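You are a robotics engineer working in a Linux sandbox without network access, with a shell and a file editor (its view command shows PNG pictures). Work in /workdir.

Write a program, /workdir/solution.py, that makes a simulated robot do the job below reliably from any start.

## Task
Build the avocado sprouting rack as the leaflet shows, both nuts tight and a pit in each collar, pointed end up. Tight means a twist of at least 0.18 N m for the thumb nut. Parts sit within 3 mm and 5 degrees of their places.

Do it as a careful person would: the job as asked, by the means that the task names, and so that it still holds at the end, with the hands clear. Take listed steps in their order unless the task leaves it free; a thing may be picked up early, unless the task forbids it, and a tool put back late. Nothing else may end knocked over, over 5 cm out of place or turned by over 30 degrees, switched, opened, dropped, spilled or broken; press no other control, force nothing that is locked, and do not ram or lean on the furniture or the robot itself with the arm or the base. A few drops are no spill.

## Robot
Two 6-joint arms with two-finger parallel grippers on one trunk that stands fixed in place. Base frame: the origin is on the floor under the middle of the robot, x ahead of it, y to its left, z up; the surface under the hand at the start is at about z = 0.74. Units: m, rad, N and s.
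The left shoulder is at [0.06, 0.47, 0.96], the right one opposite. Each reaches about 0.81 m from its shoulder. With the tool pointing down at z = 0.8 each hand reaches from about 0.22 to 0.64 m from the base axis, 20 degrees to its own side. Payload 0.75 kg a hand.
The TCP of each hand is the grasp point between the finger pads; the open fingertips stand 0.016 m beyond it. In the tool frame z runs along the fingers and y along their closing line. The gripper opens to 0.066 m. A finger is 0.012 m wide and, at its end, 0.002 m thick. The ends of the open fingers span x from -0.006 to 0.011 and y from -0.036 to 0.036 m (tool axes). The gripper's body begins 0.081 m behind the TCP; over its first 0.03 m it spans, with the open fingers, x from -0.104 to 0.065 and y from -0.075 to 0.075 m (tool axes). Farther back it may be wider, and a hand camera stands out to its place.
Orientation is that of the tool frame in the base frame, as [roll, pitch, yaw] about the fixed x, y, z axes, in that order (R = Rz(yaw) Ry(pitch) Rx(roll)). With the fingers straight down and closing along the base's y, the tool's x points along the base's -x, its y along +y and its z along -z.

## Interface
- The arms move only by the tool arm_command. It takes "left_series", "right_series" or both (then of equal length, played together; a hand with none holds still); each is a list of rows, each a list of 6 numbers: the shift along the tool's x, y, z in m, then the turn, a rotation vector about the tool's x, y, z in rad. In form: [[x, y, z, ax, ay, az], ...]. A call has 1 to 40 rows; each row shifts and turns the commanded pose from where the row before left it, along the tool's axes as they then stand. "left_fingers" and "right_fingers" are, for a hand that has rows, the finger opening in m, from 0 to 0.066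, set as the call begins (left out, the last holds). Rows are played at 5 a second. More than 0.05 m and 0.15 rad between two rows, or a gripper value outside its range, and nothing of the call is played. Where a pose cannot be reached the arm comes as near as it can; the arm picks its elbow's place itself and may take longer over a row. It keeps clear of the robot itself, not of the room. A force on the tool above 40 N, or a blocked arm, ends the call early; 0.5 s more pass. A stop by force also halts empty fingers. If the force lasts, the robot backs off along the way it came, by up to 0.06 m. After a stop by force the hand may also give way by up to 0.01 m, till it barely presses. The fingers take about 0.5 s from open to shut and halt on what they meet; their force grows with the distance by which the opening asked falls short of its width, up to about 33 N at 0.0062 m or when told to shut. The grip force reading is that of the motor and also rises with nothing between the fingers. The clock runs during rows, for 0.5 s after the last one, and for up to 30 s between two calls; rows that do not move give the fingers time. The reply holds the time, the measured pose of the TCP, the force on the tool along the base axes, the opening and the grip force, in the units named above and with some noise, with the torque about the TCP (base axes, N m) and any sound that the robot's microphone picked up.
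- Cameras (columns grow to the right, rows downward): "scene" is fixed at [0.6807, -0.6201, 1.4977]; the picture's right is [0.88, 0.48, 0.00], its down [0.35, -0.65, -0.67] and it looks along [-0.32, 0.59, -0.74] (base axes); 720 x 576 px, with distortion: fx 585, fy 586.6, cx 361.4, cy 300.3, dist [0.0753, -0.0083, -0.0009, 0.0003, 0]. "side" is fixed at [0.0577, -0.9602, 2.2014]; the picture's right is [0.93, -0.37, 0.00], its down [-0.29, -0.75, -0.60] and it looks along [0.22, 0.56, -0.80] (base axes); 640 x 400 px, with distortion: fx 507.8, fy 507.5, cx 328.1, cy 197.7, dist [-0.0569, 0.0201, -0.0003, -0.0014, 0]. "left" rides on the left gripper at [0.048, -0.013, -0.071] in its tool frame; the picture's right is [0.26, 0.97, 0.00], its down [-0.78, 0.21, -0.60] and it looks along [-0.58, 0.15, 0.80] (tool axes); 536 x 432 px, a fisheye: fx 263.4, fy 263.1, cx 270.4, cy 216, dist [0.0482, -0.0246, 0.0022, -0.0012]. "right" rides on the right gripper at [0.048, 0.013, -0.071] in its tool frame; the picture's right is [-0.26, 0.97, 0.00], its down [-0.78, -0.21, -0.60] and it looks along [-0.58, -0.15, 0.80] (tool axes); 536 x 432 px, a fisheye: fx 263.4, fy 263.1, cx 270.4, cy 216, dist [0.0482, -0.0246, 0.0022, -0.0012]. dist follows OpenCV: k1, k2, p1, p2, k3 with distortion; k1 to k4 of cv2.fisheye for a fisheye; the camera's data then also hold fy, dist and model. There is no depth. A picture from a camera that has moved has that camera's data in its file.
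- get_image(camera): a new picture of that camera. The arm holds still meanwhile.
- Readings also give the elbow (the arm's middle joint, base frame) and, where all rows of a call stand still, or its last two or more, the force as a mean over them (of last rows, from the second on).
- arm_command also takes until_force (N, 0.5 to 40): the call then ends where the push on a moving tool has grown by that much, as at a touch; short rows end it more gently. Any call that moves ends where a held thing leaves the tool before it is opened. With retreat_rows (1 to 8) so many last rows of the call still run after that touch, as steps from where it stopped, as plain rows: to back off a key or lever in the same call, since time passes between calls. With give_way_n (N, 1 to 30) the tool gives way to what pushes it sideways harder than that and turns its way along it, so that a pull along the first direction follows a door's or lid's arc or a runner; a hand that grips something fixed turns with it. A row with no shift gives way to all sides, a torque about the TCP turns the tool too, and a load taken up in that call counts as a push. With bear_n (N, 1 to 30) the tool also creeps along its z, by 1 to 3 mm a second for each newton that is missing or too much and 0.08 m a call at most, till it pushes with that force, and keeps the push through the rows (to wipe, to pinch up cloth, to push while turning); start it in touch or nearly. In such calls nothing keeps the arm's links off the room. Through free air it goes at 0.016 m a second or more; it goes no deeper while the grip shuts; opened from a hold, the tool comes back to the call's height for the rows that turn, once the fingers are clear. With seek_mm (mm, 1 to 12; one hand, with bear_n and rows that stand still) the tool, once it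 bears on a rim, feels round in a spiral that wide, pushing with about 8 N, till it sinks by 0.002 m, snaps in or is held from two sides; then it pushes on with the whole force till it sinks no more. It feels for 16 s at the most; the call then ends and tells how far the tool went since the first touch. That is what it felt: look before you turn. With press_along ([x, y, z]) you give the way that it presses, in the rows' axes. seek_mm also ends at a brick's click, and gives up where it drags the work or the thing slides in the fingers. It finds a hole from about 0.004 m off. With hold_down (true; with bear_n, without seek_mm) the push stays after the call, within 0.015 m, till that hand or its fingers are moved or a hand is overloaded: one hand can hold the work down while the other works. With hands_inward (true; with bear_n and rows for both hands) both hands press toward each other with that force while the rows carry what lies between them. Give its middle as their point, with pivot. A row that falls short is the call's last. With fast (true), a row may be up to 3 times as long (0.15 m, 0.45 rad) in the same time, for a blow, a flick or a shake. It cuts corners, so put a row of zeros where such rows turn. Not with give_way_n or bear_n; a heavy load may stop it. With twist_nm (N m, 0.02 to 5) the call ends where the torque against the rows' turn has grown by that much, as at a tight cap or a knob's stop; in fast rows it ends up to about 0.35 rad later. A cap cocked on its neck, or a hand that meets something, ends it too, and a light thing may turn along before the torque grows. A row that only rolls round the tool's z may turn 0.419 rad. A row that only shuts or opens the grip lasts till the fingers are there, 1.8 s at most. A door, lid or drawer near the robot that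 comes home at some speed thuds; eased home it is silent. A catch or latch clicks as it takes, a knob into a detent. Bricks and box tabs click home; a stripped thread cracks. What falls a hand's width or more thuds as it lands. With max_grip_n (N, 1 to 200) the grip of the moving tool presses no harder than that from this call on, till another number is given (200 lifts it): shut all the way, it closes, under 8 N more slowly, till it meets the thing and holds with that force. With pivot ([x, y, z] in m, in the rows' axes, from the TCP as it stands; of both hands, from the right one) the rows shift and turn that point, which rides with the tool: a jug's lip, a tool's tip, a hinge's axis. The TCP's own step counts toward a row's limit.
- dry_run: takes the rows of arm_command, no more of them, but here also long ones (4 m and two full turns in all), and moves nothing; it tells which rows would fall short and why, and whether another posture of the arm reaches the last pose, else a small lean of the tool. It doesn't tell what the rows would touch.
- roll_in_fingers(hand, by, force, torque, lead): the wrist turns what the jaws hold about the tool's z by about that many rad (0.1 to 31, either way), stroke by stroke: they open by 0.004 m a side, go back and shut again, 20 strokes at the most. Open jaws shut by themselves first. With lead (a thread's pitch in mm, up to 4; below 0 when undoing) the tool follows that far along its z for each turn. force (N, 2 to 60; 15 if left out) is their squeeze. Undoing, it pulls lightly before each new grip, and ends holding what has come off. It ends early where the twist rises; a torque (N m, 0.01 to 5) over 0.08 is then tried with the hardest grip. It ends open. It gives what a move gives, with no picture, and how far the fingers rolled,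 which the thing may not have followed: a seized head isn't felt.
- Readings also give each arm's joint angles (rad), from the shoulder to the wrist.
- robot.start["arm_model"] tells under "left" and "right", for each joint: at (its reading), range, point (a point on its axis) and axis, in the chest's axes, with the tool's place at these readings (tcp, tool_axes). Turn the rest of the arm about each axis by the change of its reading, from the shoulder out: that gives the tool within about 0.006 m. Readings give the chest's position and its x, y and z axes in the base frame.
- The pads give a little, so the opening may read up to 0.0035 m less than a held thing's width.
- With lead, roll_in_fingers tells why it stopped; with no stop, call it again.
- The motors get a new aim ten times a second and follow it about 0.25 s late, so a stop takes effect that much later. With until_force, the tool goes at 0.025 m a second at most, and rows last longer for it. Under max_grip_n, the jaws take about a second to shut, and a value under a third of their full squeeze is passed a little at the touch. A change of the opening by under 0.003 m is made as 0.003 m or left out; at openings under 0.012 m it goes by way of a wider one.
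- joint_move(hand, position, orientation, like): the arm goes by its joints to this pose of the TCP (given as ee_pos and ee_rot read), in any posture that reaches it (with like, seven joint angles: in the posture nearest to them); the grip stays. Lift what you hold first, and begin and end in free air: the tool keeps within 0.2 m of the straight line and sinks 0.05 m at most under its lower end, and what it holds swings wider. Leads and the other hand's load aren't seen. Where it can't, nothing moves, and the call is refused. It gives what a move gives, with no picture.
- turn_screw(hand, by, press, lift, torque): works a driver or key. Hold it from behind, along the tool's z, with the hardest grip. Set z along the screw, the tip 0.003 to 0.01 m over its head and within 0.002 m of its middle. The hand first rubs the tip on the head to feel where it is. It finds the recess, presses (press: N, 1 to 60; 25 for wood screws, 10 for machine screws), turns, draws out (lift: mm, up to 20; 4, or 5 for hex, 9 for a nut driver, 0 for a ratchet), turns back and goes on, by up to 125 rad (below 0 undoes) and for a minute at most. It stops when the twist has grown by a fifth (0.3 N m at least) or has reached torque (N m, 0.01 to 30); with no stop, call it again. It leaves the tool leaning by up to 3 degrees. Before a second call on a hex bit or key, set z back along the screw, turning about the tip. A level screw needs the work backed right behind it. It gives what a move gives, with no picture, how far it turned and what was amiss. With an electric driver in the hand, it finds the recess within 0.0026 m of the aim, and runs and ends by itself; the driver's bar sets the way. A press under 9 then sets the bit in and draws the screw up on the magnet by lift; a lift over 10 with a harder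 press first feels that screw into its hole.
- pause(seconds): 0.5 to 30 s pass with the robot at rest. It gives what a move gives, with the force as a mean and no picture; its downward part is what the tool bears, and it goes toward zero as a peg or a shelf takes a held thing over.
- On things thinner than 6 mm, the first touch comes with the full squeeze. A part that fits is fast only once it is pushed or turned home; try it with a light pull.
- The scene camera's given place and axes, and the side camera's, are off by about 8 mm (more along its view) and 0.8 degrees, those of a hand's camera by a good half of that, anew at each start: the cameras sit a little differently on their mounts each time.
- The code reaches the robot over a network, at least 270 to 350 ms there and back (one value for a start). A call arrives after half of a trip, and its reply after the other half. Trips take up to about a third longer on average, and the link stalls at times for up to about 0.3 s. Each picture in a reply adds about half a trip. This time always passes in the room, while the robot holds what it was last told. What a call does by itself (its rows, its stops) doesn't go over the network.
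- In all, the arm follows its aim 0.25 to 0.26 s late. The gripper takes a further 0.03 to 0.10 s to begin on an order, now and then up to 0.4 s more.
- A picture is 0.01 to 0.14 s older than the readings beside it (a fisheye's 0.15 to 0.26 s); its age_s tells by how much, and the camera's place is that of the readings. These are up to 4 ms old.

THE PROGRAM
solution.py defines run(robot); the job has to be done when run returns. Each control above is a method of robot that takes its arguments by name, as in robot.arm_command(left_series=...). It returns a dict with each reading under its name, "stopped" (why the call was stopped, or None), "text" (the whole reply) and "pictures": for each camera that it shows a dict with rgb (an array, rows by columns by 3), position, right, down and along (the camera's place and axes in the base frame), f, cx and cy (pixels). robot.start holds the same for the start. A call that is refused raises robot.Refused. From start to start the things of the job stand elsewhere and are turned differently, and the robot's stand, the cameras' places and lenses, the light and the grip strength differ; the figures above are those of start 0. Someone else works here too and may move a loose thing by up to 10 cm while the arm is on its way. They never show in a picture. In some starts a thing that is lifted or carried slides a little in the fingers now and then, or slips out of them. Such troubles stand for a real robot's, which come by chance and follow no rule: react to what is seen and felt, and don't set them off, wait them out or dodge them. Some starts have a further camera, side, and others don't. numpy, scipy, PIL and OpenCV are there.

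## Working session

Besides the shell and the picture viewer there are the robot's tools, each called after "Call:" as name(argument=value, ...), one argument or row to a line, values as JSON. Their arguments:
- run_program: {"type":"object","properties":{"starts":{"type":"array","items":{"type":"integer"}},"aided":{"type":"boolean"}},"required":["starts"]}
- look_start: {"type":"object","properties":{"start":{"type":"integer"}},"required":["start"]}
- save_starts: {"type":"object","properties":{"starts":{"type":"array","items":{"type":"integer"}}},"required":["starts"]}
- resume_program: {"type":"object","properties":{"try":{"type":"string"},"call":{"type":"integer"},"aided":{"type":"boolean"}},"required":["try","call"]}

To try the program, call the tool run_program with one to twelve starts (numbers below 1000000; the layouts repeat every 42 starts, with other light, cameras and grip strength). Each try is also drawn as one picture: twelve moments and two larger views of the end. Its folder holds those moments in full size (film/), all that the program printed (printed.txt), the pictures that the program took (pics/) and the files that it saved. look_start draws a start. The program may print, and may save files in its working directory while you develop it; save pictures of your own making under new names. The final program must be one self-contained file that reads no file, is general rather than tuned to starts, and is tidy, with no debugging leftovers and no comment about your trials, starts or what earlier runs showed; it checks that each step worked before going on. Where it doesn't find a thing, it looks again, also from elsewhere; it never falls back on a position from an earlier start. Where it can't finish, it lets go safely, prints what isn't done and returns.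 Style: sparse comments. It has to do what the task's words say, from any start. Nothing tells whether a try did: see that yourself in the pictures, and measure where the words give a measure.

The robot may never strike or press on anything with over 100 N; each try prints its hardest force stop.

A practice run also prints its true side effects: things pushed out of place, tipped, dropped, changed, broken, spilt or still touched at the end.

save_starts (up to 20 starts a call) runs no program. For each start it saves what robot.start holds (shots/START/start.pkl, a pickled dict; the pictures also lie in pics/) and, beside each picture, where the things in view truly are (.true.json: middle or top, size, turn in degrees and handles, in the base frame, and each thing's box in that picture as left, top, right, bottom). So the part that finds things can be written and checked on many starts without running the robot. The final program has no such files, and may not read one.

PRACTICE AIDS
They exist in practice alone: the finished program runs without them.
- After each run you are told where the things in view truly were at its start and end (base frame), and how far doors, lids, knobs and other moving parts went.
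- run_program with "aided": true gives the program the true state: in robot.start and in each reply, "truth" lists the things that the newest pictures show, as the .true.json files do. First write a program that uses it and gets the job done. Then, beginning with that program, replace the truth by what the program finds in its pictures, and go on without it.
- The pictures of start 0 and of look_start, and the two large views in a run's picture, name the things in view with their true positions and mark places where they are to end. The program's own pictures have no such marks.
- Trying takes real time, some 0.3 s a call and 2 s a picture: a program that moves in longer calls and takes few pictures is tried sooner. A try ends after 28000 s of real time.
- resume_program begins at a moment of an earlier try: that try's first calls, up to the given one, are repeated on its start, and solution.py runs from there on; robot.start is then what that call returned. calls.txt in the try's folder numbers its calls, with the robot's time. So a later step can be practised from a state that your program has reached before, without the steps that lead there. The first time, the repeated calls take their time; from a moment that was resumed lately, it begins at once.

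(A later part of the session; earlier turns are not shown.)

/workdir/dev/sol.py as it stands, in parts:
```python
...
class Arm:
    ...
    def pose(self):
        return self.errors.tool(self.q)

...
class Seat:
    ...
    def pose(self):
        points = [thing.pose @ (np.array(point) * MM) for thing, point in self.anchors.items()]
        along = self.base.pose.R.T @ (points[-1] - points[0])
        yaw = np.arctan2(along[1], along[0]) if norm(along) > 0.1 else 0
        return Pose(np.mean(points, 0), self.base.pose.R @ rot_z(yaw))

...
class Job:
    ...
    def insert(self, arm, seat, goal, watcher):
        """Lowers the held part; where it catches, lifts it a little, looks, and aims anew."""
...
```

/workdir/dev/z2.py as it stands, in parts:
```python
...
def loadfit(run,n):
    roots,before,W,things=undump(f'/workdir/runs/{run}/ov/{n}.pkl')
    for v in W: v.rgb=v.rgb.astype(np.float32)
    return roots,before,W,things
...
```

```bash
cd /workdir; cat src/e_slam.py; cat dev/t_job.py; cat dev/build.py; cat dev/brief.sh; cat dev/ed.py; ls dev
```

```text
# ---------------------------------------------------------------- self-calibration

POSE_NOISE = np.array([0.3 * MM] * 3 + [0.08 * DEG] * 3)


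def features(view):
    grey = (255 * (cv2.cvtColor(view.rgb, cv2.COLOR_RGB2GRAY) / 255) ** 0.7).astype(np.uint8)
    sift = cv2.SIFT_create(900, contrastThreshold=0.012, edgeThreshold=8, enable_precise_upscale=True)
    points, looks = sift.detectAndCompute(grey, cv2.erode(view.free, np.ones((25, 25), np.uint8)))
    if not points:
        return np.zeros((0, 3)), np.zeros((0, 128), np.float32)
    return view.rays(np.array([p.pt for p in points])), np.sqrt(looks / (looks.sum(1, keepdims=True) + 1e-6))


def matches(a, b):
    if min(len(a), len(b)) < 10:
        return np.zeros((2, 0), int)
    distance = np.sqrt(np.maximum(2 - 2 * a @ b.T, 0))
    best, two = distance.argmin(1), np.partition(distance, 1, axis=1)
    good = np.flatnonzero((two[:, 0] < 0.8 * two[:, 1]) & (distance.argmin(0)[best] == np.arange(len(a))))
    return np.array([good, best[good]])


def sight_errors(R, p, rays, points):
    """Angles between rays and the points they should meet, with slopes by camera pose and by point."""
    side = unit(np.cross(rays, [0.0, 1.0, 0.0]))
    across = np.einsum("nij,nkj->nki", R, np.stack([side, np.cross(rays, side)], 1))
    offset = points - p
    by_point = across / norm(offset)[:, None, None]
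    by_pose = np.concatenate([-by_point, np.cross(across, unit(offset)[:, None])], 2)
    return np.einsum("nki,ni->nk", by_point, offset), by_pose, by_point


class Calibration:
    """Finds both arms' errors, and landmarks in the room, from pictures taken all over the table."""

    def __init__(self, views, errors):
        self.views, self.errors = views, errors
        self.noise = np.zeros((len(views), 6))
        self.fingers = {hand: self.blend([v for v in views if v.hand == hand]) for hand in SIDE}
        self.rays, self.looks = zip(*map(features, views))
        self.follow(self.align_pairs())
        self.adjust()
        for view in views:
            view.mask(errors[view.hand].mount)

    @staticmethod
    def blend(views):
        """A picture in which only the dark fingers stay sharp."""
        view = copy.copy(views[0])
        view.rgb = np.float32(np.percentile([v.rgb for v in views], 80, axis=0))
        return view

    def cameras(self):
        for view, noise in zip(self.views, self.noise):
            view.pose = self.errors[view.hand].camera(view.q).plus(noise)
        return np.array([v.pose.R for v in self.views]), np.array([v.pose.p for v in self.views])

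    def update(self, normal, gradient, reach=0):
        """One Gauss-Newton step from normal equations in the camera poses; returns their change."""
        n, k = len(self.views), len(ArmErrors.SPREAD)
        slopes = np.hstack([np.zeros((6 * n, 2 * k)), np.eye(6 * n)])
        for i, view in enumerate(self.views):
            first = k * list(SIDE).index(view.hand)
            slopes[6 * i:6 * i + 6, first:first + k] = self.errors[view.hand].camera_slopes(view.q)
        spread = np.concatenate([self.errors[h].spread for h in SIDE] + [np.tile(POSE_NOISE, n)])
        now = np.concatenate([self.errors[h].x - self.errors[h].expected for h in SIDE] + [self.noise.ravel()])
        normal, gradient = slopes.T @ normal @ slopes + np.diag(spread ** -2), slopes.T @ gradient + now / spread ** 2
        for i, hand in enumerate(SIDE if reach else ()):
            seat = slice(i * k + k - 6, i * k + k)
            more = finger_equations(self.fingers[hand], self.errors[hand].mount, reach)
            normal[seat, seat] += more[0]
            gradient[seat] += more[1]
        step = -spread * np.linalg.solve(normal * spread * spread[:, None], gradient * spread)
        for i, hand in enumerate(SIDE):
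            self.errors[hand].x += step[i * k:i * k + k]
        self.noise += step[2 * k:].reshape(n, 6)
        return (slopes @ step).reshape(n, 6)

    def align_pairs(self):
        """Makes matched rays meet; returns the matches that do."""
        n = len(self.views)
        pairs = [(i, j, matches(self.looks[i], self.looks[j])) for i in range(n) for j in range(i)
                 if 0.02 < norm(self.views[i].pose.p - self.views[j].pose.p) < 0.4]
        pairs = [pair for pair in pairs if pair[2].shape[1] >= 12]
        for scale in np.geomspace(0.05, 0.002, 9):
            R, p = self.cameras()
            normal, gradient, good = np.zeros((6 * n, 6 * n)), np.zeros(6 * n), []
            for i, j, (a, b) in pairs:
                u, v = self.rays[i][a] @ R[i].T, self.rays[j][b] @ R[j].T
                length, line = norm(p[j] - p[i]), unit(p[j] - p[i])
                error = np.cross(u, v) @ line
                shift = (np.cross(u, v) - error[:, None] * line) / length
                J = np.hstack([-shift, np.cross(u, np.cross(v, line)), shift, np.cross(v, np.cross(line, u))])
                weight = 0.3 / (scale ** 2 + error ** 2)
                at = np.r_[6 * i:6 * i + 6, 6 * j:6 * j + 6]
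                normal[np.ix_(at, at)] += J.T * weight @ J
                gradient[at] += J.T @ (weight * error)
                good += [((i, x), (j, y)) for x, y in zip(a[abs(error) < scale * 1.5], b[abs(error) < scale * 1.5])]
            self.update(normal, gradient)
        return good

    def follow(self, good):
        """Joins matches into landmarks that at least three pictures show."""
        groups = {}
        for a, b in good:
            first, second = groups.setdefault(a, {a}), groups.setdefault(b, {b})
            if first is not second and not {i for i, _ in first} & {i for i, _ in second}:
                first |= second
                groups.update(dict.fromkeys(second, first))
        R, p = self.cameras()
        points, seen = [], []
        for group in {id(g): g for g in groups.values() if len(g) >= 3}.values():
            views = [i for i, _ in group]
            rays = np.array([R[i] @ self.rays[i][k] for i, k in group])
            across = np.eye(3) - rays[:, :, None] * rays[:, None]
            if np.linalg.eigvalsh(across.sum(0))[0] > 0.02:
                point = np.linalg.solve(across.sum(0), np.einsum("nij,nj->i", across, p[views]))
                if norm(unit(point - p[views]) - rays).max() < 0.02:
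                    seen += [(i, k, len(points)) for i, k in group]
                    points.append(point)
        if len(points) < 60:
            raise Failed("the hand cameras show too little to calibrate the arms")
        self.points, self.seen = np.array(points), np.array(seen)

    def adjust(self):
        view, _, point = self.seen.T
        rays = np.array([self.rays[i][k] for i, k, _ in self.seen])
        n, m = len(self.views), len(self.points)
        for reach in (0, 0, 0, 20, 12, 6, 3, 3):
            R, p = self.cameras()
            error, by_pose, by_point = sight_errors(R[view], p[view], rays, self.points[point])
            weight = 1 / (0.0015 ** 2 + (error ** 2).sum(1))
            J = np.concatenate([by_pose, by_point, error[..., None]], 2)
            blocks = np.einsum("n,nki,nkj->nij", weight, J, J)
            own, shared, mixed = np.zeros((n, 10, 10)), np.zeros((m, 10, 10)), np.zeros((m, n, 6, 3))
            np.add.at(own, view, blocks)
            np.add.at(shared, point, blocks)
            mixed[point, view] = blocks[:, :6, 6:9]
            mixed = mixed.reshape(m, 6 * n, 3)
            loose = np.linalg.inv(shared[:, 6:9, 6:9] + np.eye(3))
            carried = mixed @ loose
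            normal = block_diag(*own[:, :6, :6]) - np.tensordot(carried, mixed, ([0, 2], [0, 2]))
            gradient = own[:, :6, 9].ravel() - np.einsum("mik,mk->i", carried, shared[:, 6:9, 9])
            change = self.update(normal, gradient, reach).ravel()
            self.points -= np.einsum("mij,mj->mi", loose, shared[:, 6:9, 9] + change @ mixed)
        self.cameras()
        self.error, self.loose = norm(error), loose


def run(robot):
    job=begin(robot)
    try: job.build()
    except Exception: say(traceback.format_exc());print(traceback.format_exc()[-100:])
"""build.py [devfile]: src/*.py + dev/hooks.py + tail -> solution.py; `build.py final` strips the dev lines"""
import glob,sys
s=''.join(open(f).read() for f in sorted(glob.glob('/workdir/src/*.py'))).rstrip()+'\n'
hooks=open('/workdir/dev/hooks.py').read()
open('/workdir/dev/sol.py','w').write(s+'\n\n'+hooks)
if sys.argv[1:]==['final']: s=''.join(l for l in s.splitlines(True) if not l.rstrip().endswith('# dev'))
else: s+='\n\n'+hooks+''.join('\n\n'+open(f).read() for f in (sys.argv[1:] or ['/workdir/dev/t_job.py']))
open('/workdir/solution.py','w').write(s)
#!/bin/bash
# brief.sh run [from] [to]
awk -v a=${2:-0} -v b=${3:-99999} '/--- checkpoint/{on=($3>=a && $3<b)} on' /workdir/runs/$1*/out.txt | grep -v "settled\|route\|align\|^  File\|^    [~^]\|shut" | cut -c1-${W:-190}
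def sub(p,old,new,n=1):
    s=open(p).read();assert s.count(old)>=1,(p,old);assert n!=1 or s.count(old)==1,(p,old,s.count(old));open(p,'w').write(s.replace(old,new))
def between(p,a,b,new):
    s=open(p).read();i=s.index(a);j=s.index(b,i) if b else len(s);open(p,'w').write(s[:i]+new+s[j:])
__pycache__
brief.sh
build.py
c2.py
cache.py
colstat.py
d1.py
d2.py
d3.py
d4.py
ed.py
fake.py
fingerfit.py
fingerfit2.py
hooks.py
kinfit.py
label.py
lib0.py
m1.py
measure.py
offl.py
ov.py
plot.py
rec.py
resume.txt
servoid.py
servoid2.py
sfm.py
sol.py
t_common.py
t_id.py
t_job.py
t_show.py
t_survey.py
t_wrist.py
t_x.py
tn.py
util.py
x.py
z1.py
z2.py
z3.py
z4.py
```

```bash
cd /workdir; cat dev/hooks.py; cat dev/fake.py; cat dev/ov.py; cat dev/z2.py dev/z3.py; ls runs | tail -12; du -sh runs
```

```text
import pickle,os,time,sys,traceback
np.set_printoptions(precision=4,suppress=True,linewidth=200)
class DEV: out=None;robot=None;n=0;t0=time.time();last=None
def say(*a):
    if DEV.out: print(*a,file=DEV.out,flush=True)
class Recorder:
    def __init__(s,robot,n=0):
        s._r=robot; s.start=robot.start; s.Refused=robot.Refused; s.n=n; s.f=open('calls.log','w')
    def __getattr__(s,n):
        def f(**k):
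            r=getattr(s._r,n)(**k); s.n+=1
            if n!='get_image': print(s.n,n,{a:(len(b) if 'series' in a else b) for a,b in k.items()},'|',' '.join(l for l in r['text'].split('\n') if not l.startswith(('chest','left_elbow','right_elbow')) and 'allow a turn' not in l),file=s.f,flush=True)
            extra=[l for l in r['text'].split('\n') if n!='get_image' and not l.startswith(('chest','left_','right_','t:','stops so far')) and 'allow a turn' not in l]
            if r.get('stopped') or extra: say(f'   [#{s.n} {n}]',r.get('stopped'),extra)
            return r
        return f
def _names(): return {k:v for k,v in globals().items() if isinstance(v,Shape) or (isinstance(v,type) and v.__module__==Pose.__module__)}
class _P(pickle.Pickler):
    def persistent_id(s,o):
        if isinstance(o,Recorder): return 'robot'
        if isinstance(o,Gripper): return 'gripper'
        if isinstance(o,(Shape,type)):
            for k,v in _names().items():
                if v is o: return k
class _U(pickle.Unpickler):
    def persistent_load(s,k): return DEV.robot if k=='robot' else gripper(66) if k=='gripper' else globals()[k]
def dump(o,path):
    with open(path,'wb') as f:_P(f).dump(o)
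def undump(path): return _U(open(path,'rb')).load()
def checkpoint(job):
    if not DEV.robot: return
    os.makedirs('ck',exist_ok=True);dump(job,f'ck/{DEV.robot.n}.pkl');say(f'--- checkpoint {DEV.robot.n} t={job.rig.last["t"]} real={time.time()-DEV.t0:.0f}')
def overlay(v,things,others,size=400,gamma=.7,centre=None,radius=None):
    t=things[-1];c=t.middle if centre is None else centre;r=radius or norm(t.shape.box[1]-t.shape.box[0])/2+.008
    uv=v.project(c+r*np.r_[np.eye(3),-np.eye(3)])
    lo=np.maximum(uv.min(0),0);hi=np.minimum(uv.max(0),[536,432]);c=(lo+hi)/2;s=size/max((hi-lo).max(),20)
    A=np.float32([[s,0,size/2-s*c[0]],[0,s,size/2-s*c[1]]])
    im=cv2.warpAffine((255*(v.rgb/255)**gamma).astype(np.uint8),A,(size,size),flags=cv2.INTER_CUBIC)
    for t in things:
        o=t.outline(v,others)
        if len(o[0])==0: continue
        e=t.edges(v,o,3);off,st=e.nearest()
        for p,g in zip((e.at-c)*s+size/2,st*np.exp(-off**2)): cv2.circle(im,(int(round(p[0])),int(round(p[1]))),1,(0,255,0) if g>.4 else (255,0,60),-1)
    return im
def show(roots,before,views,things):
    if not DEV.robot: return
    n=DEV.robot.n;os.makedirs('ov',exist_ok=True)
    r=lambda v:' '.join(f'{x:.1f}' for x in v)
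    say(f'      fit#{n}',' | '.join(f'{t.kind} {t.support:.2f}/{t.seen}/{t.tint:.2f} [{r((t.middle-before[t]@t.shape.box.mean(0))/MM)}] [{r(t.pose.minus(before[t])[3:]/DEG)}]' for t in roots))
    cv2.imwrite(f'ov/{n}.jpg',np.hstack([overlay(v,list(roots),things) for v in views[:4]])[...,::-1])
    W=[copy.copy(v) for v in views]
    for v in W: v.rgb=v.rgb.astype(np.uint8)
    dump((roots,before,W,things),f'ov/{n}.pkl')
_send=Arm.send
def _logged(s,orders,*a,**k):
    q0,o0=s.q,s.order;r=_send(s,orders,*a,**k)
    if DEV.robot:
        with open('servo.log','a') as f: print(DEV.robot.n,int(s.hand=='left'),len(orders),int(s.held is not None),sys._getframe(1).f_code.co_name,*(f'{x:.5f}' for x in np.r_[q0,o0,orders[max(len(orders)-4,0)],s.order,s.q]),file=f)
    return r
Arm.send=_logged
def begin(robot):
    DEV.out=open('out.txt','w');DEV.t0=time.time()
    if robot.start['t']>0:
        tr,n=open('/workdir/dev/resume.txt').read().split();DEV.robot=Recorder(robot,int(n));job=undump(f'/workdir/runs/{tr}/ck/{n}.pkl');job.rig.last={**job.rig.last,**robot.start};job.__dict__={**dict(tight=set(),focus=None),**job.__dict__,'troubles':0};job.scene.__dict__.setdefault('lost',[])
    else: DEV.robot=Recorder(robot);job=Job(DEV.robot)
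    return job
"""kinematic dry run of the whole job on truth layouts"""
from offl import *
import sol,json
from colstat import SH
KIND={'slate':'base','walnut':'rail','rack':'post','glass':'vase','avocado':'pit'}
class Fake:
    Refused=Exception
    def __init__(s,start): s.start=start;s.last=dict(start);s.n=0;s.rows=0;s.pose={h:tool_reading(start,h) for h in SIDE}
    def arm_command(s,**k):
        s.n+=1;r=s.last=dict(s.last)
        for h in SIDE:
            if h+'_series' not in k: continue
            a=s.job.arms[h];s.rows+=len(k[h+'_series']);q=a.order+a.sag(a.order)-np.clip(a.lead,-FRICTION,FRICTION)*0;T=forward(h,q)
            if (abs(q[[0,3,5]])>3).any() or q[1]>1.215 or q[2]<.3 or not .08<q[4]<2.15: say('LIMIT',q)
            r[h+'_ee_pos']=T.p;r[h+'_ee_rot']=Rotation.from_matrix(T.R).as_euler('xyz');g=SIDE[h];r[h+'_joint angles']=[g*q[0],q[1],0,q[2],g*q[3],q[4],g*q[5]]
            if h+'_fingers' in k: r[h+'_grip_width']=k[h+'_fingers'] or s.job.width
        r['stopped']=None
        if 'twist_nm' in k:
            s.tw=getattr(s,'tw',0)+1
            if s.tw%3!=1: r['stopped']='torque grew'
        return r
class Dry(Job):
    def look(s,arm): v=View.__new__(View);v.q=arm.q;return v
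    def grip(s,arm,thing,hold,force): s.width=span(thing.shape,hold);Job.grip(s,arm,thing,hold,force)
    def recover(s): raise SystemError
def setup(n):
    rng=np.random.default_rng(n);jit=n>=20;n%=20
    st=pickle.load(open(f'/workdir/shots/{n}/start.pkl','rb'));R=Fake(st);J=R.job=Dry(R);S=J.scene
    for t in json.load(open(f'/workdir/shots/{n}/pics/000_scene.true.json'))['things']+sum((json.load(open(f'/workdir/shots/{n}/pics/000_{c}.true.json'))['things'] for c in SIDE),[]):
        k=t['name'].split()[0];k=KIND.get(k,k)
        if k in SH and all(norm(u.pose.p[:2]-t['centre'][:2])>.01 for u in S.things): S.things.append(Thing(k,SH[k],upright([*t['centre'][:2],t['foot_top_z'][0]],t['yaw']*DEG)))
    for t in S.of('post'): S.things.append(Thing('nut',NUT,upright([*(t.pose@[0,-.07,0])[:2],.744])))
    if jit:
        b,r=S.of('base')[0],S.of('rail')[0];d=np.r_[rng.uniform(-.01,.02),rng.uniform(-.02,.02),0]
        for k in range(99):
            B=Pose(b.pose.p+d,rot_z(rng.uniform(-102,-80)*DEG));Rr=Pose(r.pose.p+d+np.r_[rng.uniform(-.015,.015),rng.uniform(-.02,.02),0],rot_z(rng.uniform(-108,-75)*DEG))
            if BASE.distance(B.inv@(Rr@RAIL.hull)).min()>.02: b.pose,r.pose=B,Rr;break
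        for t in S.things:
            if t not in (b,r): t.pose=t.pose.shifted(d*[.5,1,1])
    a,b=(p.pose for p in S.of('post'));S.things.append(Thing('holder',HOLDER,upright((a.p+b.p)/2,np.arctan2(*(b.p-a.p)[1::-1]))))
    base=S.of('base')[0].pose;G=grid(*BENCH,TABLE);edge=min(base.p[0]-.15,.32)
    S.bare=np.maximum(np.minimum(G[...,0]-edge,.17-abs(G[...,1]-base.p[1])),0)
    S.fit=lambda roots,v:[t.__dict__.update(seen=100,support=1) for t in roots];S.lost=[];S.align=lambda v:v
    for a in J.arms.values(): a.move(tool_pose([*a.pose.p[:2],1.02],0));J.park(a)
    return J,R
def one(n):
    sol.FRICTION[:]=1e-6
    J,R=setup(n);sol.DEV.out=open(f'/workdir/tmp/dry{n}.txt','w');t=time.time();miss={k:n-len(J.scene.of(k)) for k,n in PARTS.items() if n!=len(J.scene.of(k))}
    try: J.build();res='ok'
    except SystemError as e: res='FAIL'
    L=open(f'/workdir/tmp/dry{n}.txt').read().split('\n')
    return f'{n} {miss or ""} {res} {time.time()-t:.0f}s calls {R.n} rows {R.rows} minslack {min(int(l.split()[5]) for l in L if "route" in l)} '+' '.join('{}{}:{}/{}'.format(w[1][:2],w[3][0].upper(),w[7],w[5]) for w in (l.split() for l in L if l.startswith('pick')))+' '+' | '.join(l.replace('tighten by ','') for l in L if l.startswith(('tighten','TROUBLE','LIMIT')))
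if __name__=='__main__':
    from multiprocessing import Pool
    for r in Pool(2).imap(one,list(map(int,sys.argv[1:])) or range(20)): print(r,flush=True)
"""ov.py run n1 n2 ... -> tmp/a.png"""
import sys,glob,cv2,numpy as np
d=glob.glob(f'/workdir/runs/{sys.argv[1]}*')[0];T=[]
for n in sys.argv[2:]:
    im=cv2.imread(f'{d}/ov/{n}.jpg')
    for k in range(im.shape[1]//400): t=im[:,400*k:400*k+400].copy();cv2.putText(t,n,(4,18),0,.6,(0,255,255),2);T.append(t)
c=min(4,len(T));T+=[0*T[0]]*(-len(T)%c)
cv2.imwrite('/workdir/tmp/a.png',np.vstack([np.hstack(T[i:i+c]) for i in range(0,len(T),c)]))
from offl import *
import sol,glob,os
def loadfit(run,n):
    roots,before,W,things=undump(f'/workdir/runs/{run}/ov/{n}.pkl')
    for v in W: v.rgb=v.rgb.astype(np.float32)
    return roots,before,W,things
if __name__=='__main__':
  for run in sys.argv[1:]:
    for n in sorted(int(os.path.basename(f)[:-4]) for f in glob.glob(f'/workdir/runs/{run}/ov/*.pkl')):
        roots,before,W,things=loadfit(run,n)
        if len(W)!=2 or W[0].hand==W[1].hand: continue
        job=undump(sorted(glob.glob(f'/workdir/runs/{run}/ck/*.pkl'))[0])
        t=list(roots)[-1];out=[]
        big=[x for x in things if x.kind=='base' or x.kind=='rail' and x.seat]
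        for v in W:
            v.pose=job.arms[v.hand].errors.camera(v.q)
        keep={x:x.pose for x in big}
        for v in W:
            for x in big:
                x.pose=keep[x];root=spread(3,.4);search(x,[v],root,things);refine({x:root},[v],things)
                c=keep[x].inv@t.pose.p
                out.append(f'{x.kind[0]} {x.support:.2f}/{x.seen:3d} '+' '.join(f'{a:4.1f}' for a in (x.pose@c-t.pose.p)/MM));x.pose=keep[x]
        print(n,t.kind,' | '.join(out))
from z2 import *
run=sys.argv[1];T=[]
for n in sys.argv[2:]:
    roots,before,W,things=loadfit(run,n)
    job=undump(sorted(glob.glob(f'/workdir/runs/{run}/ck/*.pkl'))[0]);S=job.scene;S.things=things
    for v in W: v.pose=job.arms[v.hand].errors.camera(v.q)
    for t in roots: t.pose=before[t]
    for t in things:
        if t.seat and t.kind!='nut': t.pose=upright([*t.pose.p[:2],t.seat.pose.p[2]],t.pose.yaw)
    sol.DEV.out=sys.stdout
    S.align(W);t=list(roots)[-1];tool=job.arms[W[0].hand].errors.tool(W[0].q)
    R={s:standing(s) for s in roots};R[t]=spread([1.5,.6,1.5],[.8,2,.8],tool.R,t.pose.p-tool@PAD)
    def show(roots,before,views,things): T.extend(overlay(v,list(roots),things) for v in views)
    sol.show=show
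    b={x:x.pose for x in R};S.fit(R,W)
    print(n,[(x.kind,round(x.support,2),x.seen,((x.middle-b[x]@x.shape.box.mean(0))/MM).round(1),(x.pose.minus(b[x])[3:]/DEG).round(1)) for x in R])
    if t.kind=='nut': print('   rel',(t.pose.p-list(R)[0].pose@[0,0,.093])/MM)
T+=[0*T[0]]*(-len(T)%4)
cv2.imwrite('/workdir/tmp/a.png',np.vstack([np.hstack(T[i:i+4]) for i in range(0,len(T),4)])[...,::-1])
023_start0
024_start0
025_start0
026_start0
027_start1
027_start2
028_start3
028_start4
028_start5
028_start6
028_start8
028_start9
2.5G	runs
```

```bash
cd /workdir; grep -n "align\|height\|TROUBLE\|checkpoint" runs/028_start4/out.txt | sed -n 1,140p | cut -c1-150
```

```text
35:--- checkpoint 68 t=158.1 real=153
51:--- checkpoint 89 t=216.1 real=195
62:      align 0.61/234 [ 1.5  0.1 -1.6]
63:      align 0.63/240 [-0.2  0.8 -0.3]
67:      align 0.61/226 [-0.   0.3 -0.2]
68:      align 0.65/237 [-0.3  0.2  0.1]
76:      align 0.56/222 [ 0.  -0.2  0.3]
77:      align 0.65/227 [-0.7 -0.2 -0. ]
80:      align 0.63/203 [-0.3  0.2  0. ]
81:      align 0.69/218 [-0.3  0.  -0.5]
84:--- checkpoint 127 t=293.3 real=266
95:      align 0.67/231 [-1.3 -0.9  0.7]
96:      align 0.53/242 [0.1 1.2 1.6]
101:      align 0.69/223 [-0.2  0.   0.2]
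102:      align 0.54/241 [0.8 1.  1.2]
109:      align 0.64/213 [ 0.1  0.2 -0.1]
110:      align 0.57/232 [1.  0.4 0.6]
113:      align 0.70/225 [-0.  -0.2  0.6]
114:      align 0.55/228 [0.9 0.9 0.3]
117:--- checkpoint 172 t=379.5 real=351
128:      align 0.77/226 [ 0.3 -0.  -1. ]
129:      align 0.61/223 [ 2.  -1.3 -0.9]
132:      align 0.66/229 [-0.1  0.2 -0. ]
133:      align 0.56/222 [0.3 0.1 1.1]
142:      align 0.51/179 [ 0.   0.  -0.1]
143:      align 0.51/224 [ 1.1 -0.4  0.3]
147:      align 0.56/181 [ 0.1 -0.   0.3]
148:      align 0.54/227 [ 0.8 -0.4  0.1]
153:      align 0.53/187 [ 0.1  0.1 -0.3]
154:      align 0.54/230 [ 0.8 -0.6  1. ]
158:      align 0.55/184 [-0.  -0.1  0. ]
159:      align 0.53/230 [ 0.  -0.   1.4]
163:      align 0.56/184 [-0.3  0.  -0.2]
164:      align 0.52/224 [ 1.1 -0.4  1.4]
168:      align 0.53/188 [0.5 0.1 0. ]
169:      align 0.52/229 [ 0.1 -0.4  1.5]
173:      align 0.54/184 [-0.2 -0.3  0.1]
174:      align 0.52/226 [ 1.2 -0.4  1. ]
177:      align 0.54/123 [0.4 0.1 0.2]
178:      align 0.51/229 [ 0.1 -0.2  1. ]
181:--- checkpoint 254 t=500.9 real=510
196:--- checkpoint 273 t=545.1 real=543
207:      align 0.70/209 [ 0.5 -0.1  0.7]
208:      align 0.84/237 [-0.3  0.3  0.2]
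211:      align 0.74/207 [-0.1 -0.   0.3]
212:      align 0.83/238 [-0.1  0.6  0. ]
216:      align 0.70/214 [0.8 0.  0.1]
217:      align 0.83/236 [-0.3  0.5  0.2]
221:      align 0.72/206 [-0.8  0.2 -0.1]
222:      align 0.83/237 [-0.1  0.5  0.2]
226:      align 0.72/205 [ 0.8 -0.4  0.2]
227:      align 0.83/232 [-0.3  0.6  0.1]
230:      align 0.76/218 [-0.8  0.5 -0.2]
231:      align 0.84/232 [-0.2  0.2 -0. ]
234:--- checkpoint 321 t=628.7 real=639
238:      align 0.63/226 [-1.4  0.4  1.6]
244:      align 0.80/220 [-0.8  0.6 -1.5]
246:    height [-1.3  1.4 92.3]
250:      align 0.77/221 [-0.3  0.3 -0.3]
252:    height [-1.3  1.3 91.6]
256:      align 0.82/220 [0.1 0.1 0.1]
258:    height [-1.2  1.6 90.8]
262:      align 0.78/216 [-0.  -0.8 -0.2]
264:    height [-1.2  0.7 90.1]
268:      align 0.78/209 [0.6 0.8 0.4]
270:    height [-1.1  1.7 89.4]
274:      align 0.76/217 [ 0.1 -1.1  0.3]
276:    height [-0.9  0.7 88.7]
280:      align 0.71/219 [-0.   0.8 -0.3]
282:    height [-1.   1.6 88. ]
286:      align 0.76/209 [-0.3  0.5  0.1]
288:    height [-1.2  1.7 87.2]
293:      align 0.59/217 [ 1.5 -0.8  1. ]
295:    height [-1.3  2.1 87. ]
303:      align 0.84/217 [-1.8  0.4 -1.2]
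305:    height [-1.1  1.7 87. ]
310:      align 0.82/220 [-0.2  0.1  0. ]
311:      align 0.79/218 [-0.  -0.   0.1]
313:    height [-1.2  1.8 87.2]
314:--- checkpoint 404 t=832.9 real=890
325:      align 0.67/206 [ 0.2 -1.9  0.7]
326:      align 0.76/236 [ 0.8  0.3 -0.5]
329:      align 0.71/189 [ 0.2  0.3 -0.5]
330:      align 0.77/238 [ 0.8 -0.2  0. ]
334:      align 0.82/158 [ 2.1 -0.2 -0.1]
335:      align 0.78/237 [-0.1 -0.1  0.1]
338:      align 0.74/221 [-1.4 -0.3  0.3]
339:      align 0.77/239 [ 0.6  0.4 -0.4]
342:--- checkpoint 436 t=894.5 real=951
346:      align 0.72/233 [ 1.5  0.8 -0.1]
352:      align 0.79/217 [ 0.3 -0.1 -0. ]
354:    height [-1.1 -0.1 92.3]
358:      align 0.81/215 [-0.2 -0.1 -0.1]
360:    height [-0.8  0.  91.6]
364:      align 0.80/215 [-0.   0.2  0.2]
366:    height [-0.8 -0.  90.9]
370:      align 0.80/214 [ 0.2 -0.2 -0.1]
372:    height [-0.8 -0.  90.2]
376:      align 0.79/216 [-0.2  0.2 -0. ]
378:    height [-0.7 -0.1 89.6]
382:      align 0.79/213 [ 0.1  0.2 -0. ]
384:    height [-0.7 -0.1 89.2]
388:      align 0.77/213 [-0.1 -0.2 -0.1]
390:    height [-0.6  0.1 89.6]
394:      align 0.75/215 [-0.8  0.8 -0.2]
396:    height [-0.6  0.4 92.2]
401:      align 0.64/206 [-1.5  0.5 -0.6]
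403:TROUBLE the nut is not where it should be
408:      align 0.51/237 [ 0.3  2.4 -7.5]
409:      align 0.24/248 [-7.1 -3.5  0.2]
413:      align 0.11/254 [ 0.6  1.  -0.1]
414:      align 0.18/254 [-2.3 -3.8 -1.1]
417:      align 0.43/247 [ 0.8  1.  -1.7]
418:      align 0.49/248 [-2.5 -0.7  1.3]
429:      align 0.43/251 [-1.7 -1.7  0.1]
430:      align 0.48/259 [ 0.9 -0.3  3.2]
431:      align 0.39/245 [0.6 1.3 0.3]
432:      align 0.52/251 [-0.8  1.6  0.7]
437:      align 0.00/0 [0. 0. 0.]
438:      align 0.41/245 [ 1.5  2.2 -0.6]
439:      align 0.51/248 [-1.1  0.9  1.2]
440:      align 0.53/250 [-1.   1.5  0.7]
465:      align 0.43/250 [-0. -0. -0.]
466:      align 0.49/260 [ 0.8 -0.9  3.8]
467:      align 0.43/245 [ 1.8  2.6 -0.9]
468:      align 0.52/248 [-1.   0.6  2. ]
482:      align 0.44/247 [ 1.8  2.  -0.3]
483:      align 0.44/249 [-1.2 -0.8  1.2]
484:      align 0.69/158 [-0.5  1.5 -0. ]
485:      align 0.55/159 [-2.1 -0.5  1.9]
488:      align 0.38/250 [-2.8 -2.8 -0.2]
489:      align 0.57/40 [-1.3 -0.7 -0.1]
490:      align 0.48/257 [-0.6 -0.2 -1.1]
491:      align 0.52/241 [-2.5 -0.3  0.3]
495:--- checkpoint 577 t=1292.7 real=1383
496:TROUBLE no hand can bring a post to its place
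503:      align 0.44/254 [-1.7 -1.9  0.4]
504:      align 0.45/257 [0.6 0.8 1.4]
516:      align 0.45/253 [-0.   0.1  0. ]
517:      align 0.50/256 [ 0.6 -0.4  2.8]
```

```bash
cd /workdir/dev; cat offl.py; cat > /tmp/q1.py <<'E'
import sys;sys.path.insert(0,'/workdir/dev')
from z2 import *
import glob,os
run='028_start4'
for n in sorted(int(os.path.basename(f)[:-4]) for f in glob.glob(f'/workdir/runs/{run}/ov/*.pkl'))[::6]:
    roots,before,W,things=loadfit(run,n)
    print(n,[(t.kind,float(f'{abs(t.pose.R@t.pose.R.T-np.eye(3)).max():.1e}')) for t in things if t.kind in('base','rail')])
E
python3 /tmp/q1.py
```

```text
from sol import *
import pickle,time,sys
from util import mont,dots
np.set_printoptions(precision=2,suppress=True,linewidth=180)
def load(run):
    log=pickle.load(open(f'/workdir/runs/{run}/log.pkl','rb'))
    class R_: start=log[0][2]
    rig=Rig(R_);V=[]
    for n,k,r in log:
        if 'left_ee_pos' in r: rig.last=r
        if n=='get_image' and k['camera'] in SIDE: V.append(View(r['pictures'][k['camera']],rig.arms[k['camera']]))
    return rig,V,log[0][2].get('truth')
def crude_masks(V):
    for h in SIDE:
        W=[v for v in V if v.hand==h and v.width>.064]
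        m=(np.percentile([v.rgb.max(2) for v in W[:16]],85,axis=0)>60).astype(np.uint8)
        for v in W: v.free=cv2.erode(m,np.ones((5,5),np.uint8))
def calibrated(run):
    rig,V,truth=load(run)
    S=[v for h in SIDE for v in [v for v in V if v.hand==h and v.width>.064][:16]]
    c=Calibration(S,{h:a.errors for h,a in rig.arms.items()})
    for v in V:
        if v not in S: v.pose=rig.arms[v.hand].errors.camera(v.q);v.mask(rig.arms[v.hand].errors.mount)
    return rig,V,truth,c
def unview(d):
    v=View.__new__(View);v.__dict__.update(d);v.pose=Pose(*d['pose']);v.rgb=np.float32(v.rgb);v.blocked=Thing('hand',gripper(66),Pose([0,0,5]));return v
71 [('base', 2.2e-16), ('rail', 4.4e-16)]
122 [('base', 4.7e-15), ('rail', 4.4e-16)]
172 [('base', 1.1e-12), ('rail', 4.4e-16)]
222 [('base', 2.7e-10), ('rail', 1.4e-15)]
257 [('base', 6.5e-08), ('rail', 4.2e-18)]
307 [('base', 6.5e-08), ('rail', 6e-15)]
337 [('base', 6.5e-08), ('rail', 4.1e-12)]
378 [('base', 6.4e-08), ('rail', 3e-09)]
421 [('base', 7.6e-07), ('rail', 7.2e-07)]
461 [('base', 0.00053), ('rail', 0.00053)]
506 [('base', 0.47), ('rail', 0.47)]
649 [('base', 3e-12)]
```

```bash
cd /workdir; for s in 8 9; do n=$(grep -n "TROUBLE" runs/028_start$s/out.txt | head -1 | cut -d: -f1); sed -n "$((n-22)),$((n+1))p" runs/028_start$s/out.txt | cut -c1-220; echo; done
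```

```text
      align 0.79/205 [ 0.1 -0.1 -0.2]
      fit#467 nut 0.71/105/0.91 [-0.0 0.2 -0.0] [-0.1 -0.1 -0.1]
    height [ 1.6 -0.2 87.7]
      settled 0 [-1.2 -0.  -0.3]
    shut 0.0255 12.5
    stroke False False [-0.07, 0.08, 0.04] [3.0, 0.5, 1.7] [ 1.2 -0.8 -1.1]
      align 0.79/208 [-0.2 -0.1  0.1]
      fit#472 nut 0.70/104/0.92 [0.0 0.4 -0.0] [-0.1 -0.1 0.0]
    height [ 1.7  0.2 86.6]
      settled 1 [-0.8  1.  -1. ]
    shut 0.0249 13.2
   [#475 arm_command] stopped in row 7 (right hand): the torque grew by the amount asked; the commanded pose is now the measured one ['stopped in row 7 (right hand): the torque grew by the amount asked; the commanded pos
    stroke True False [-0.02, -0.01, -0.18] [-0.2, 0.6, -0.1] [-0.8  0.3 -0.5]
      align 0.80/201 [0.3 0.6 0.3]
      fit#478 nut 0.71/106/0.93 [0.0 0.7 0.0] [-0.1 -0.0 -0.0]
    height [ 1.8  0.9 85.1]
      settled 2 [1.  0.2 0.3]
    shut 0.0249 32.8
    stroke False False [-0.12, 0.22, 0.37] [-5.4, -5.9, 4.9] [-10.3   0.8   0.4]
      settled 2 [-1.1  0.7 -1. ]
    shut 0.0249 13.1
   [#489 arm_command] stopped in row 9 (right hand): the held thing left the tool; the commanded pose is now the measured one ['stopped in row 9 (right hand): the held thing left the tool; the commanded pose is now the m
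TROUBLE the right arm stopped in row 9 (right hand): the held thing left the tool; the commanded pose is now the measured one
    route right level 0.135 slack 19 rows 12 ways (0, 0)

      align 0.78/202 [-0.2  0.1  0.2]
      fit#461 nut 0.74/105/0.79 [0.1 0.3 -0.0] [-0.0 -0.1 0.0]
    height [ 0.8  0.4 87.5]
      settled 1 [-0.8 -1.1 -1.2]
    shut 0.0252 15.7
    stroke False False [-0.01, 0.01, 0.03] [2.5, 3.1, 1.2] [-2.2  1.8 -0.6]
      align 0.79/195 [ 0.1  0.  -0.1]
      fit#467 nut 0.68/107/0.76 [-0.1 0.8 0.0] [0.0 -0.1 -0.1]
    height [ 0.7  1.3 85.9]
      settled 2 [-1.2  0.1  0.3]
    shut 0.0248 12.8
   [#471 arm_command] stopped in row 7 (right hand): the torque grew by the amount asked; the commanded pose is now the measured one ['stopped in row 7 (right hand): the torque grew by the amount asked; the commanded pos
    stroke True False [-0.02, 0.02, -0.23] [-0.7, 0.9, 0.2] [-1.4 -1.2  0.7]
      align 0.72/156 [ 0.6  1.8 -0.9]
      fit#474 nut 0.52/100/0.74 [0.1 2.8 0.0] [-0.1 -0.1 0.1]
    height [ 0.9  4.3 83.1]
      settled 2 [-0.4 -0.2 -0.6]
    shut 0.0248 31.6
    stroke False False [-0.11, 0.14, 0.08] [-4.0, -7.3, 6.6] [-12.3   1.4   0.5]
      settled 2 [-0.1 -0.7 -0. ]
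    shut 0.0252 15.1
   [#484 arm_command] stopped in row 6 (right hand): the held thing left the tool; the commanded pose is now the measured one ['stopped in row 6 (right hand): the held thing left the tool; the commanded pose is now the m
TROUBLE the right arm stopped in row 6 (right hand): the held thing left the tool; the commanded pose is now the measured one
    route right level 0.135 slack 19 rows 6 ways (0, 0)
```

```bash
cd /workdir; for r in 027_start1 027_start2 028_start3 028_start4 028_start5 028_start6 028_start8 028_start9; do echo == $r; grep -h "tighten by\|stroke\|torque grew" runs/$r/out.txt | awk '/tighten/{print;next} /torque grew/{print substr($0,1,60);f=1;next} f{print}  /stroke True True|stroke False True/{f=0}' | cut -c1-150; done; grep -n "^48[0-9] " runs/028_start8/calls.log | cut -c1-700 | head -5
```

```text
== 027_start1
tighten by left tilt 0 arc 260
   [#263 arm_command] stopped in row 9 (left hand): the torq
    stroke True False [-0.02, 0.01, -0.15] [-0.1, -0.5, -0.2] [ 1.2 -1.2  1.4]
   [#269 arm_command] stopped in row 11 (left hand): the tor
    stroke True True [0.14, 0.05, 0.03] [1.3, -2.5, -0.2] [ 0.1  0.8 -0.9]
tighten by right tilt 0 arc 260
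   [#377 arm_command] stopped in row 4 (right hand): the tor
    stroke True False [0.02, -0.07, -0.03] [-0.2, -0.6, -0.5] [ 0.9 -2.3  1. ]
   [#382 arm_command] stopped in row 9 (right hand): the tor
    stroke True True [0.1, -0.07, -0.12] [-0.4, -1.1, 0.2] [-2.8 -1.2 -0.6]
== 027_start2
tighten by left tilt 0 arc 260
   [#306 arm_command] stopped in row 7 (left hand): the torq
    stroke True False [-0.05, 0.02, -0.14] [2.5, 0.2, 0.5] [-1.1  0.7  0.3]
   [#312 arm_command] stopped in row 16 (left hand): the tor
    stroke True True [0.19, 0.09, -0.01] [0.6, -1.1, 1.0] [ 1.9  0.8 -0.6]
== 028_start3
== 028_start4
tighten by left tilt 0 arc 260
   [#383 arm_command] stopped in row 10 (left hand): the tor
    stroke True False [-0.07, 0.06, -0.1] [-1.5, 1.7, 2.6] [-4.1 -2.9  3.6]
    stroke False False [0.0, -0.06, 0.14] [-3.6, 4.3, -0.7] [1.2 0.1 0.7]
   [#393 arm_command] stopped in row 2 (left hand): the torq
    stroke True False [0.0, -0.08, -0.09] [-0.7, 0.0, -1.1] [-0.8  0.  -2. ]
   [#398 arm_command] stopped in row 4 (left hand): the torq
    stroke True True [-0.04, -0.13, 0.02] [-2.9, 1.3, -0.9] [ 0.7 -0.3 -2.9]
tighten by right tilt 0 arc 260
   [#503 arm_command] stopped in row 10 (right hand): the to
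    stroke True False [0.02, -0.06, -0.2] [-0.1, 0.7, -0.9] [-0.6 -0.4  1.4]
== 028_start5
tighten by left tilt 0 arc 260
   [#313 arm_command] stopped in row 7 (left hand): the torq
    stroke True False [-0.03, 0.09, -0.1] [0.3, -0.9, 0.7] [ 0.3 -0.6  1.3]
   [#320 arm_command] stopped in row 16 (left hand): the tor
    stroke True True [0.23, 0.11, 0.05] [0.4, -1.2, 2.0] [-0.4  0.3 -0.1]
tighten by right tilt 0 arc 260
   [#422 arm_command] stopped in row 8 (right hand): the tor
    stroke True False [-0.06, 0.06, -0.19] [0.6, 0.5, 0.1] [-0.6  2.7  1.3]
   [#428 arm_command] stopped in row 3 (right hand): the tor
    stroke True True [-0.15, 0.13, -0.11] [0.7, 0.5, 0.3] [-1.  -0.7 -0.3]
== 028_start6
tighten by left tilt 0 arc 260
   [#316 arm_command] stopped in row 9 (left hand): the torq
    stroke True False [0.01, 0.04, -0.1] [1.8, -0.8, 1.3] [-0.9  1.   2. ]
   [#324 arm_command] stopped in row 20 (left hand): the tor
    stroke True True [0.15, 0.04, -0.05] [-0.2, 0.2, -0.2] [0.2 0.7 0.1]
tighten by right tilt 0 arc 260
   [#413 arm_command] stopped in row 10 (right hand): the to
    stroke True False [-0.03, 0.0, -0.22] [0.7, -0.5, 0.1] [ 0.9 -1.1  0.6]
   [#420 arm_command] stopped in row 14 (right hand): the to
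    stroke True True [-0.13, 0.01, -0.05] [0.1, 0.9, 0.1] [ 1.1  0.9 -0.2]
== 028_start8
tighten by left tilt 25 arc 120
   [#381 arm_command] stopped in row 3 (left hand): the torq
    stroke True False [-0.06, 0.02, -0.08] [-3.4, 4.0, -0.1] [-0.9 -0.6 -1.1]
   [#389 arm_command] stopped in row 12 (left hand): the tor
    stroke True True [-0.02, -0.11, -0.01] [-2.5, 2.7, 0.5] [-0.1 -1.4 -4.9]
tighten by right tilt 0 arc 260
   [#475 arm_command] stopped in row 7 (right hand): the tor
    stroke True False [-0.02, -0.01, -0.18] [-0.2, 0.6, -0.1] [-0.8  0.3 -0.5]
    stroke False False [-0.12, 0.22, 0.37] [-5.4, -5.9, 4.9] [-10.3   0.8   0.4]
== 028_start9
tighten by left tilt 0 arc 260
   [#374 arm_command] stopped in row 8 (left hand): the torq
    stroke True False [0.06, -0.03, -0.17] [1.4, -0.7, 0.4] [ 0.9 -0.1  1.7]
   [#380 arm_command] stopped in row 10 (left hand): the tor
    stroke True True [0.14, 0.1, -0.07] [1.7, -0.9, 0.8] [ 1.2  0.4 -1.4]
tighten by right tilt 0 arc 260
   [#471 arm_command] stopped in row 7 (right hand): the tor
    stroke True False [-0.02, 0.02, -0.23] [-0.7, 0.9, 0.2] [-1.4 -1.2  0.7]
    stroke False False [-0.11, 0.14, 0.08] [-4.0, -7.3, 6.6] [-12.3   1.4   0.5]
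372:480 arm_command {'right_series': 2} | t: 1042.2 left_ee_pos: [0.305, 0.3773, 1.023] left_ee_rot: [-3.138, 0.043, 3.119] left_contact_force: [-0.5, -0.5, 0.3] left_torque: [-0.01, 0.03, -0.02] left_grip_width: 0.0661 left_grip_force: 0.1 left_joint angles: [0.37, -0.34, 0.0, 2.046, -0.01, 1.395, 0.349] right_ee_pos: [0.5087, -0.2779, 0.8598] right_ee_rot: [3.129, -0.009, -0.452] right_contact_force: [-0.9, 0.2, -1.6] right_torque: [0.01, -0.01, 0.03] right_grip_width: 0.0417 right_grip_force: 0.0 right_joint angles: [0.412, 0.578, 0.0, 1.403, -0.017, 1.164, -2.272]
373:481 arm_command {'right_series': 2} | t: 1043.4 left_ee_pos: [0.305, 0.3773, 1.023] left_ee_rot: [-3.138, 0.043, 3.119] left_contact_force: [-0.7, -0.5, 0.0] left_torque: [-0.03, 0.01, 0.02] left_grip_width: 0.0661 left_grip_force: 0.0 left_joint angles: [0.37, -0.34, 0.0, 2.046, -0.01, 1.395, 0.349] right_ee_pos: [0.5113, -0.2767, 0.8614] right_ee_rot: [3.138, -0.017, -0.452] right_contact_force: [1.2, 0.1, -1.3] right_torque: [-0.06, 0.04, 0.02] right_grip_width: 0.0417 right_grip_force: 0.0 right_joint angles: [0.41, 0.576, 0.0, 1.4, -0.017, 1.155, -2.272]
374:482 arm_command {'right_series': 6, 'max_grip_n': 200, 'right_fingers': 0.0} | t: 1045.6 left_ee_pos: [0.305, 0.3773, 1.023] left_ee_rot: [-3.138, 0.043, 3.119] left_contact_force: [0.6, 0.0, 0.0] left_mean force: [0.08, -0.08, 0.07] left_torque: [0.01, 0.0, 0.01] left_grip_width: 0.0661 left_grip_force: 0.0 left_joint angles: [0.37, -0.34, 0.0, 2.046, -0.01, 1.395, 0.349] right_ee_pos: [0.5113, -0.2786, 0.8623] right_ee_rot: [3.136, -0.016, -0.457] right_contact_force: [-0.8, 0.1, -0.1] right_mean force: [-0.38, 0.26, 0.0] right_torque: [-0.1, -0.07, 0.06] right_grip_width: 0.0249 right_grip_force: 32.8 right_joint angles: [0.408, 0.574, 0.0,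 1.398, -0.017, 1.161, -2.271]
375:483 arm_command {'right_series': 35, 'fast': False, 'twist_nm': 0.28} | t: 1055.5 left_ee_pos: [0.305, 0.3773, 1.023] left_ee_rot: [-3.138, 0.043, 3.119] left_contact_force: [-0.3, 0.2, 0.2] left_torque: [0.02, -0.02, 0.01] left_grip_width: 0.0661 left_grip_force: 0.0 left_joint angles: [0.37, -0.34, 0.0, 2.046, -0.01, 1.395, 0.349] right_ee_pos: [0.5144, -0.2848, 0.8614] right_ee_rot: [-3.138, -0.028, -1.445] right_contact_force: [-5.4, -5.9, 4.9] right_torque: [-0.12, 0.22, 0.37] right_grip_width: 0.0241 right_grip_force: 33.4 right_joint angles: [0.4, 0.583, 0.0, 1.386, -0.031, 1.176, -1.286]
376:484 arm_command {'right_series': 3, 'right_fingers': 0.042} | t: 1057.6 left_ee_pos: [0.305, 0.3773, 1.023] left_ee_rot: [-3.138, 0.043, 3.119] left_contact_force: [0.1, 0.0, 0.7] left_mean force: [0.0, 0.12, -0.19] left_torque: [0.02, 0.0, 0.01] left_grip_width: 0.0661 left_grip_force: 0.0 left_joint angles: [0.37, -0.34, 0.0, 2.046, -0.01, 1.395, 0.349] right_ee_pos: [0.5145, -0.2851, 0.8615] right_ee_rot: [-3.138, -0.027, -1.447] right_contact_force: [0.6, -1.0, -1.3] right_mean force: [-0.63, -0.06, 0.14] right_torque: [-0.02, 0.01, 0.0] right_grip_width: 0.042 right_grip_force: 0.0 right_joint angles: [0.398, 0.583, 0.0, 1.386, -0.031, 1.176, -1.285]
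```

```bash
cd /workdir; grep -n "left the tool\|thud\|sound\|TROUBLE" runs/02[5-8]_start*/out.txt | cut -c1-200 | head -50; ls runs/028_start3; cat runs/028_start3/printed.txt | tail -20
```

```text
runs/026_start0/out.txt:4:TROUBLE arm_command was refused: row 1 steps farther than a row can; nothing moved
runs/026_start0/out.txt:84:TROUBLE the base is not where it should be
runs/026_start0/out.txt:155:TROUBLE the nut is not where it should be
runs/026_start0/out.txt:179:TROUBLE the nut is not where it should be
runs/027_start1/out.txt:343:TROUBLE the vase is not where it should be
runs/027_start1/out.txt:360:TROUBLE the vase is not where it should be
runs/027_start1/out.txt:377:TROUBLE the vase is not where it should be
runs/027_start1/out.txt:393:TROUBLE the vase is not where it should be
runs/027_start2/out.txt:232:   [#371 arm_command] None ['heard: thud']
runs/027_start2/out.txt:234:TROUBLE the nut is not where it should be
runs/027_start2/out.txt:282:TROUBLE the nut is not where it should be
runs/027_start2/out.txt:347:TROUBLE no hand can bring a nut to its place
runs/027_start2/out.txt:411:TROUBLE no hand can bring a nut to its place
runs/028_start3/out.txt:118:TROUBLE the rail is not where it should be
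runs/028_start3/out.txt:136:TROUBLE the rail is not where it should be
runs/028_start3/out.txt:156:TROUBLE the rail is not where it should be
runs/028_start3/out.txt:177:TROUBLE the rail is not where it should be
runs/028_start4/out.txt:403:TROUBLE the nut is not where it should be
runs/028_start4/out.txt:496:TROUBLE no hand can bring a post to its place
runs/028_start4/out.txt:576:TROUBLE no hand can bring a post to its place
runs/028_start4/out.txt:653:TROUBLE the right arm stopped in row 8 (right hand): the force on the tool passed its limit at 50 N (the readings are from after the stop); the commanded pose is now the me
runs/028_start5/out.txt:389:TROUBLE the base is not where it should be
runs/028_start5/out.txt:409:TROUBLE the base is not where it should be
runs/028_start5/out.txt:430:TROUBLE the base is not where it should be
runs/028_start5/out.txt:434:TROUBLE the left hand finds no free way
runs/028_start6/out.txt:386:TROUBLE the base is not where it should be
runs/028_start6/out.txt:438:TROUBLE no hand can bring a post to its place
runs/028_start6/out.txt:519:TROUBLE no hand can bring a post to its place
runs/028_start6/out.txt:598:TROUBLE no hand can bring a post to its place
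runs/028_start8/out.txt:380:   [#489 arm_command] stopped in row 9 (right hand): the held thing left the tool; the commanded pose is now the measured one ['stopped in row 9 (right hand): the held thin
runs/028_start8/out.txt:381:TROUBLE the right arm stopped in row 9 (right hand): the held thing left the tool; the commanded pose is now the measured one
runs/028_start8/out.txt:473:TROUBLE no hand can bring a post to its place
runs/028_start8/out.txt:545:TROUBLE no hand can bring a post to its place
runs/028_start8/out.txt:606:TROUBLE no hand can bring a post to its place
runs/028_start9/out.txt:414:   [#484 arm_command] stopped in row 6 (right hand): the held thing left the tool; the commanded pose is now the measured one ['stopped in row 6 (right hand): the held thin
runs/028_start9/out.txt:415:TROUBLE the right arm stopped in row 6 (right hand): the held thing left the tool; the commanded pose is now the measured one
runs/028_start9/out.txt:438:TROUBLE the nut is not where it should be
runs/028_start9/out.txt:543:TROUBLE no hand can bring a post to its place
runs/028_start9/out.txt:622:TROUBLE no hand can bring a post to its place
calls.log
calls.txt
ck
film
film.png
out.txt
ov
pics
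printed.txt
servo.log
solution.py
Trouble: the rail is not where it should be.
Trouble: the rail is not where it should be.
Trouble: the rail is not where it should be.
Trouble: the rail is not where it should be.
"the {thing.kind} is not where it should be")
<run_path>.Failed: the rail is not where it should be
```

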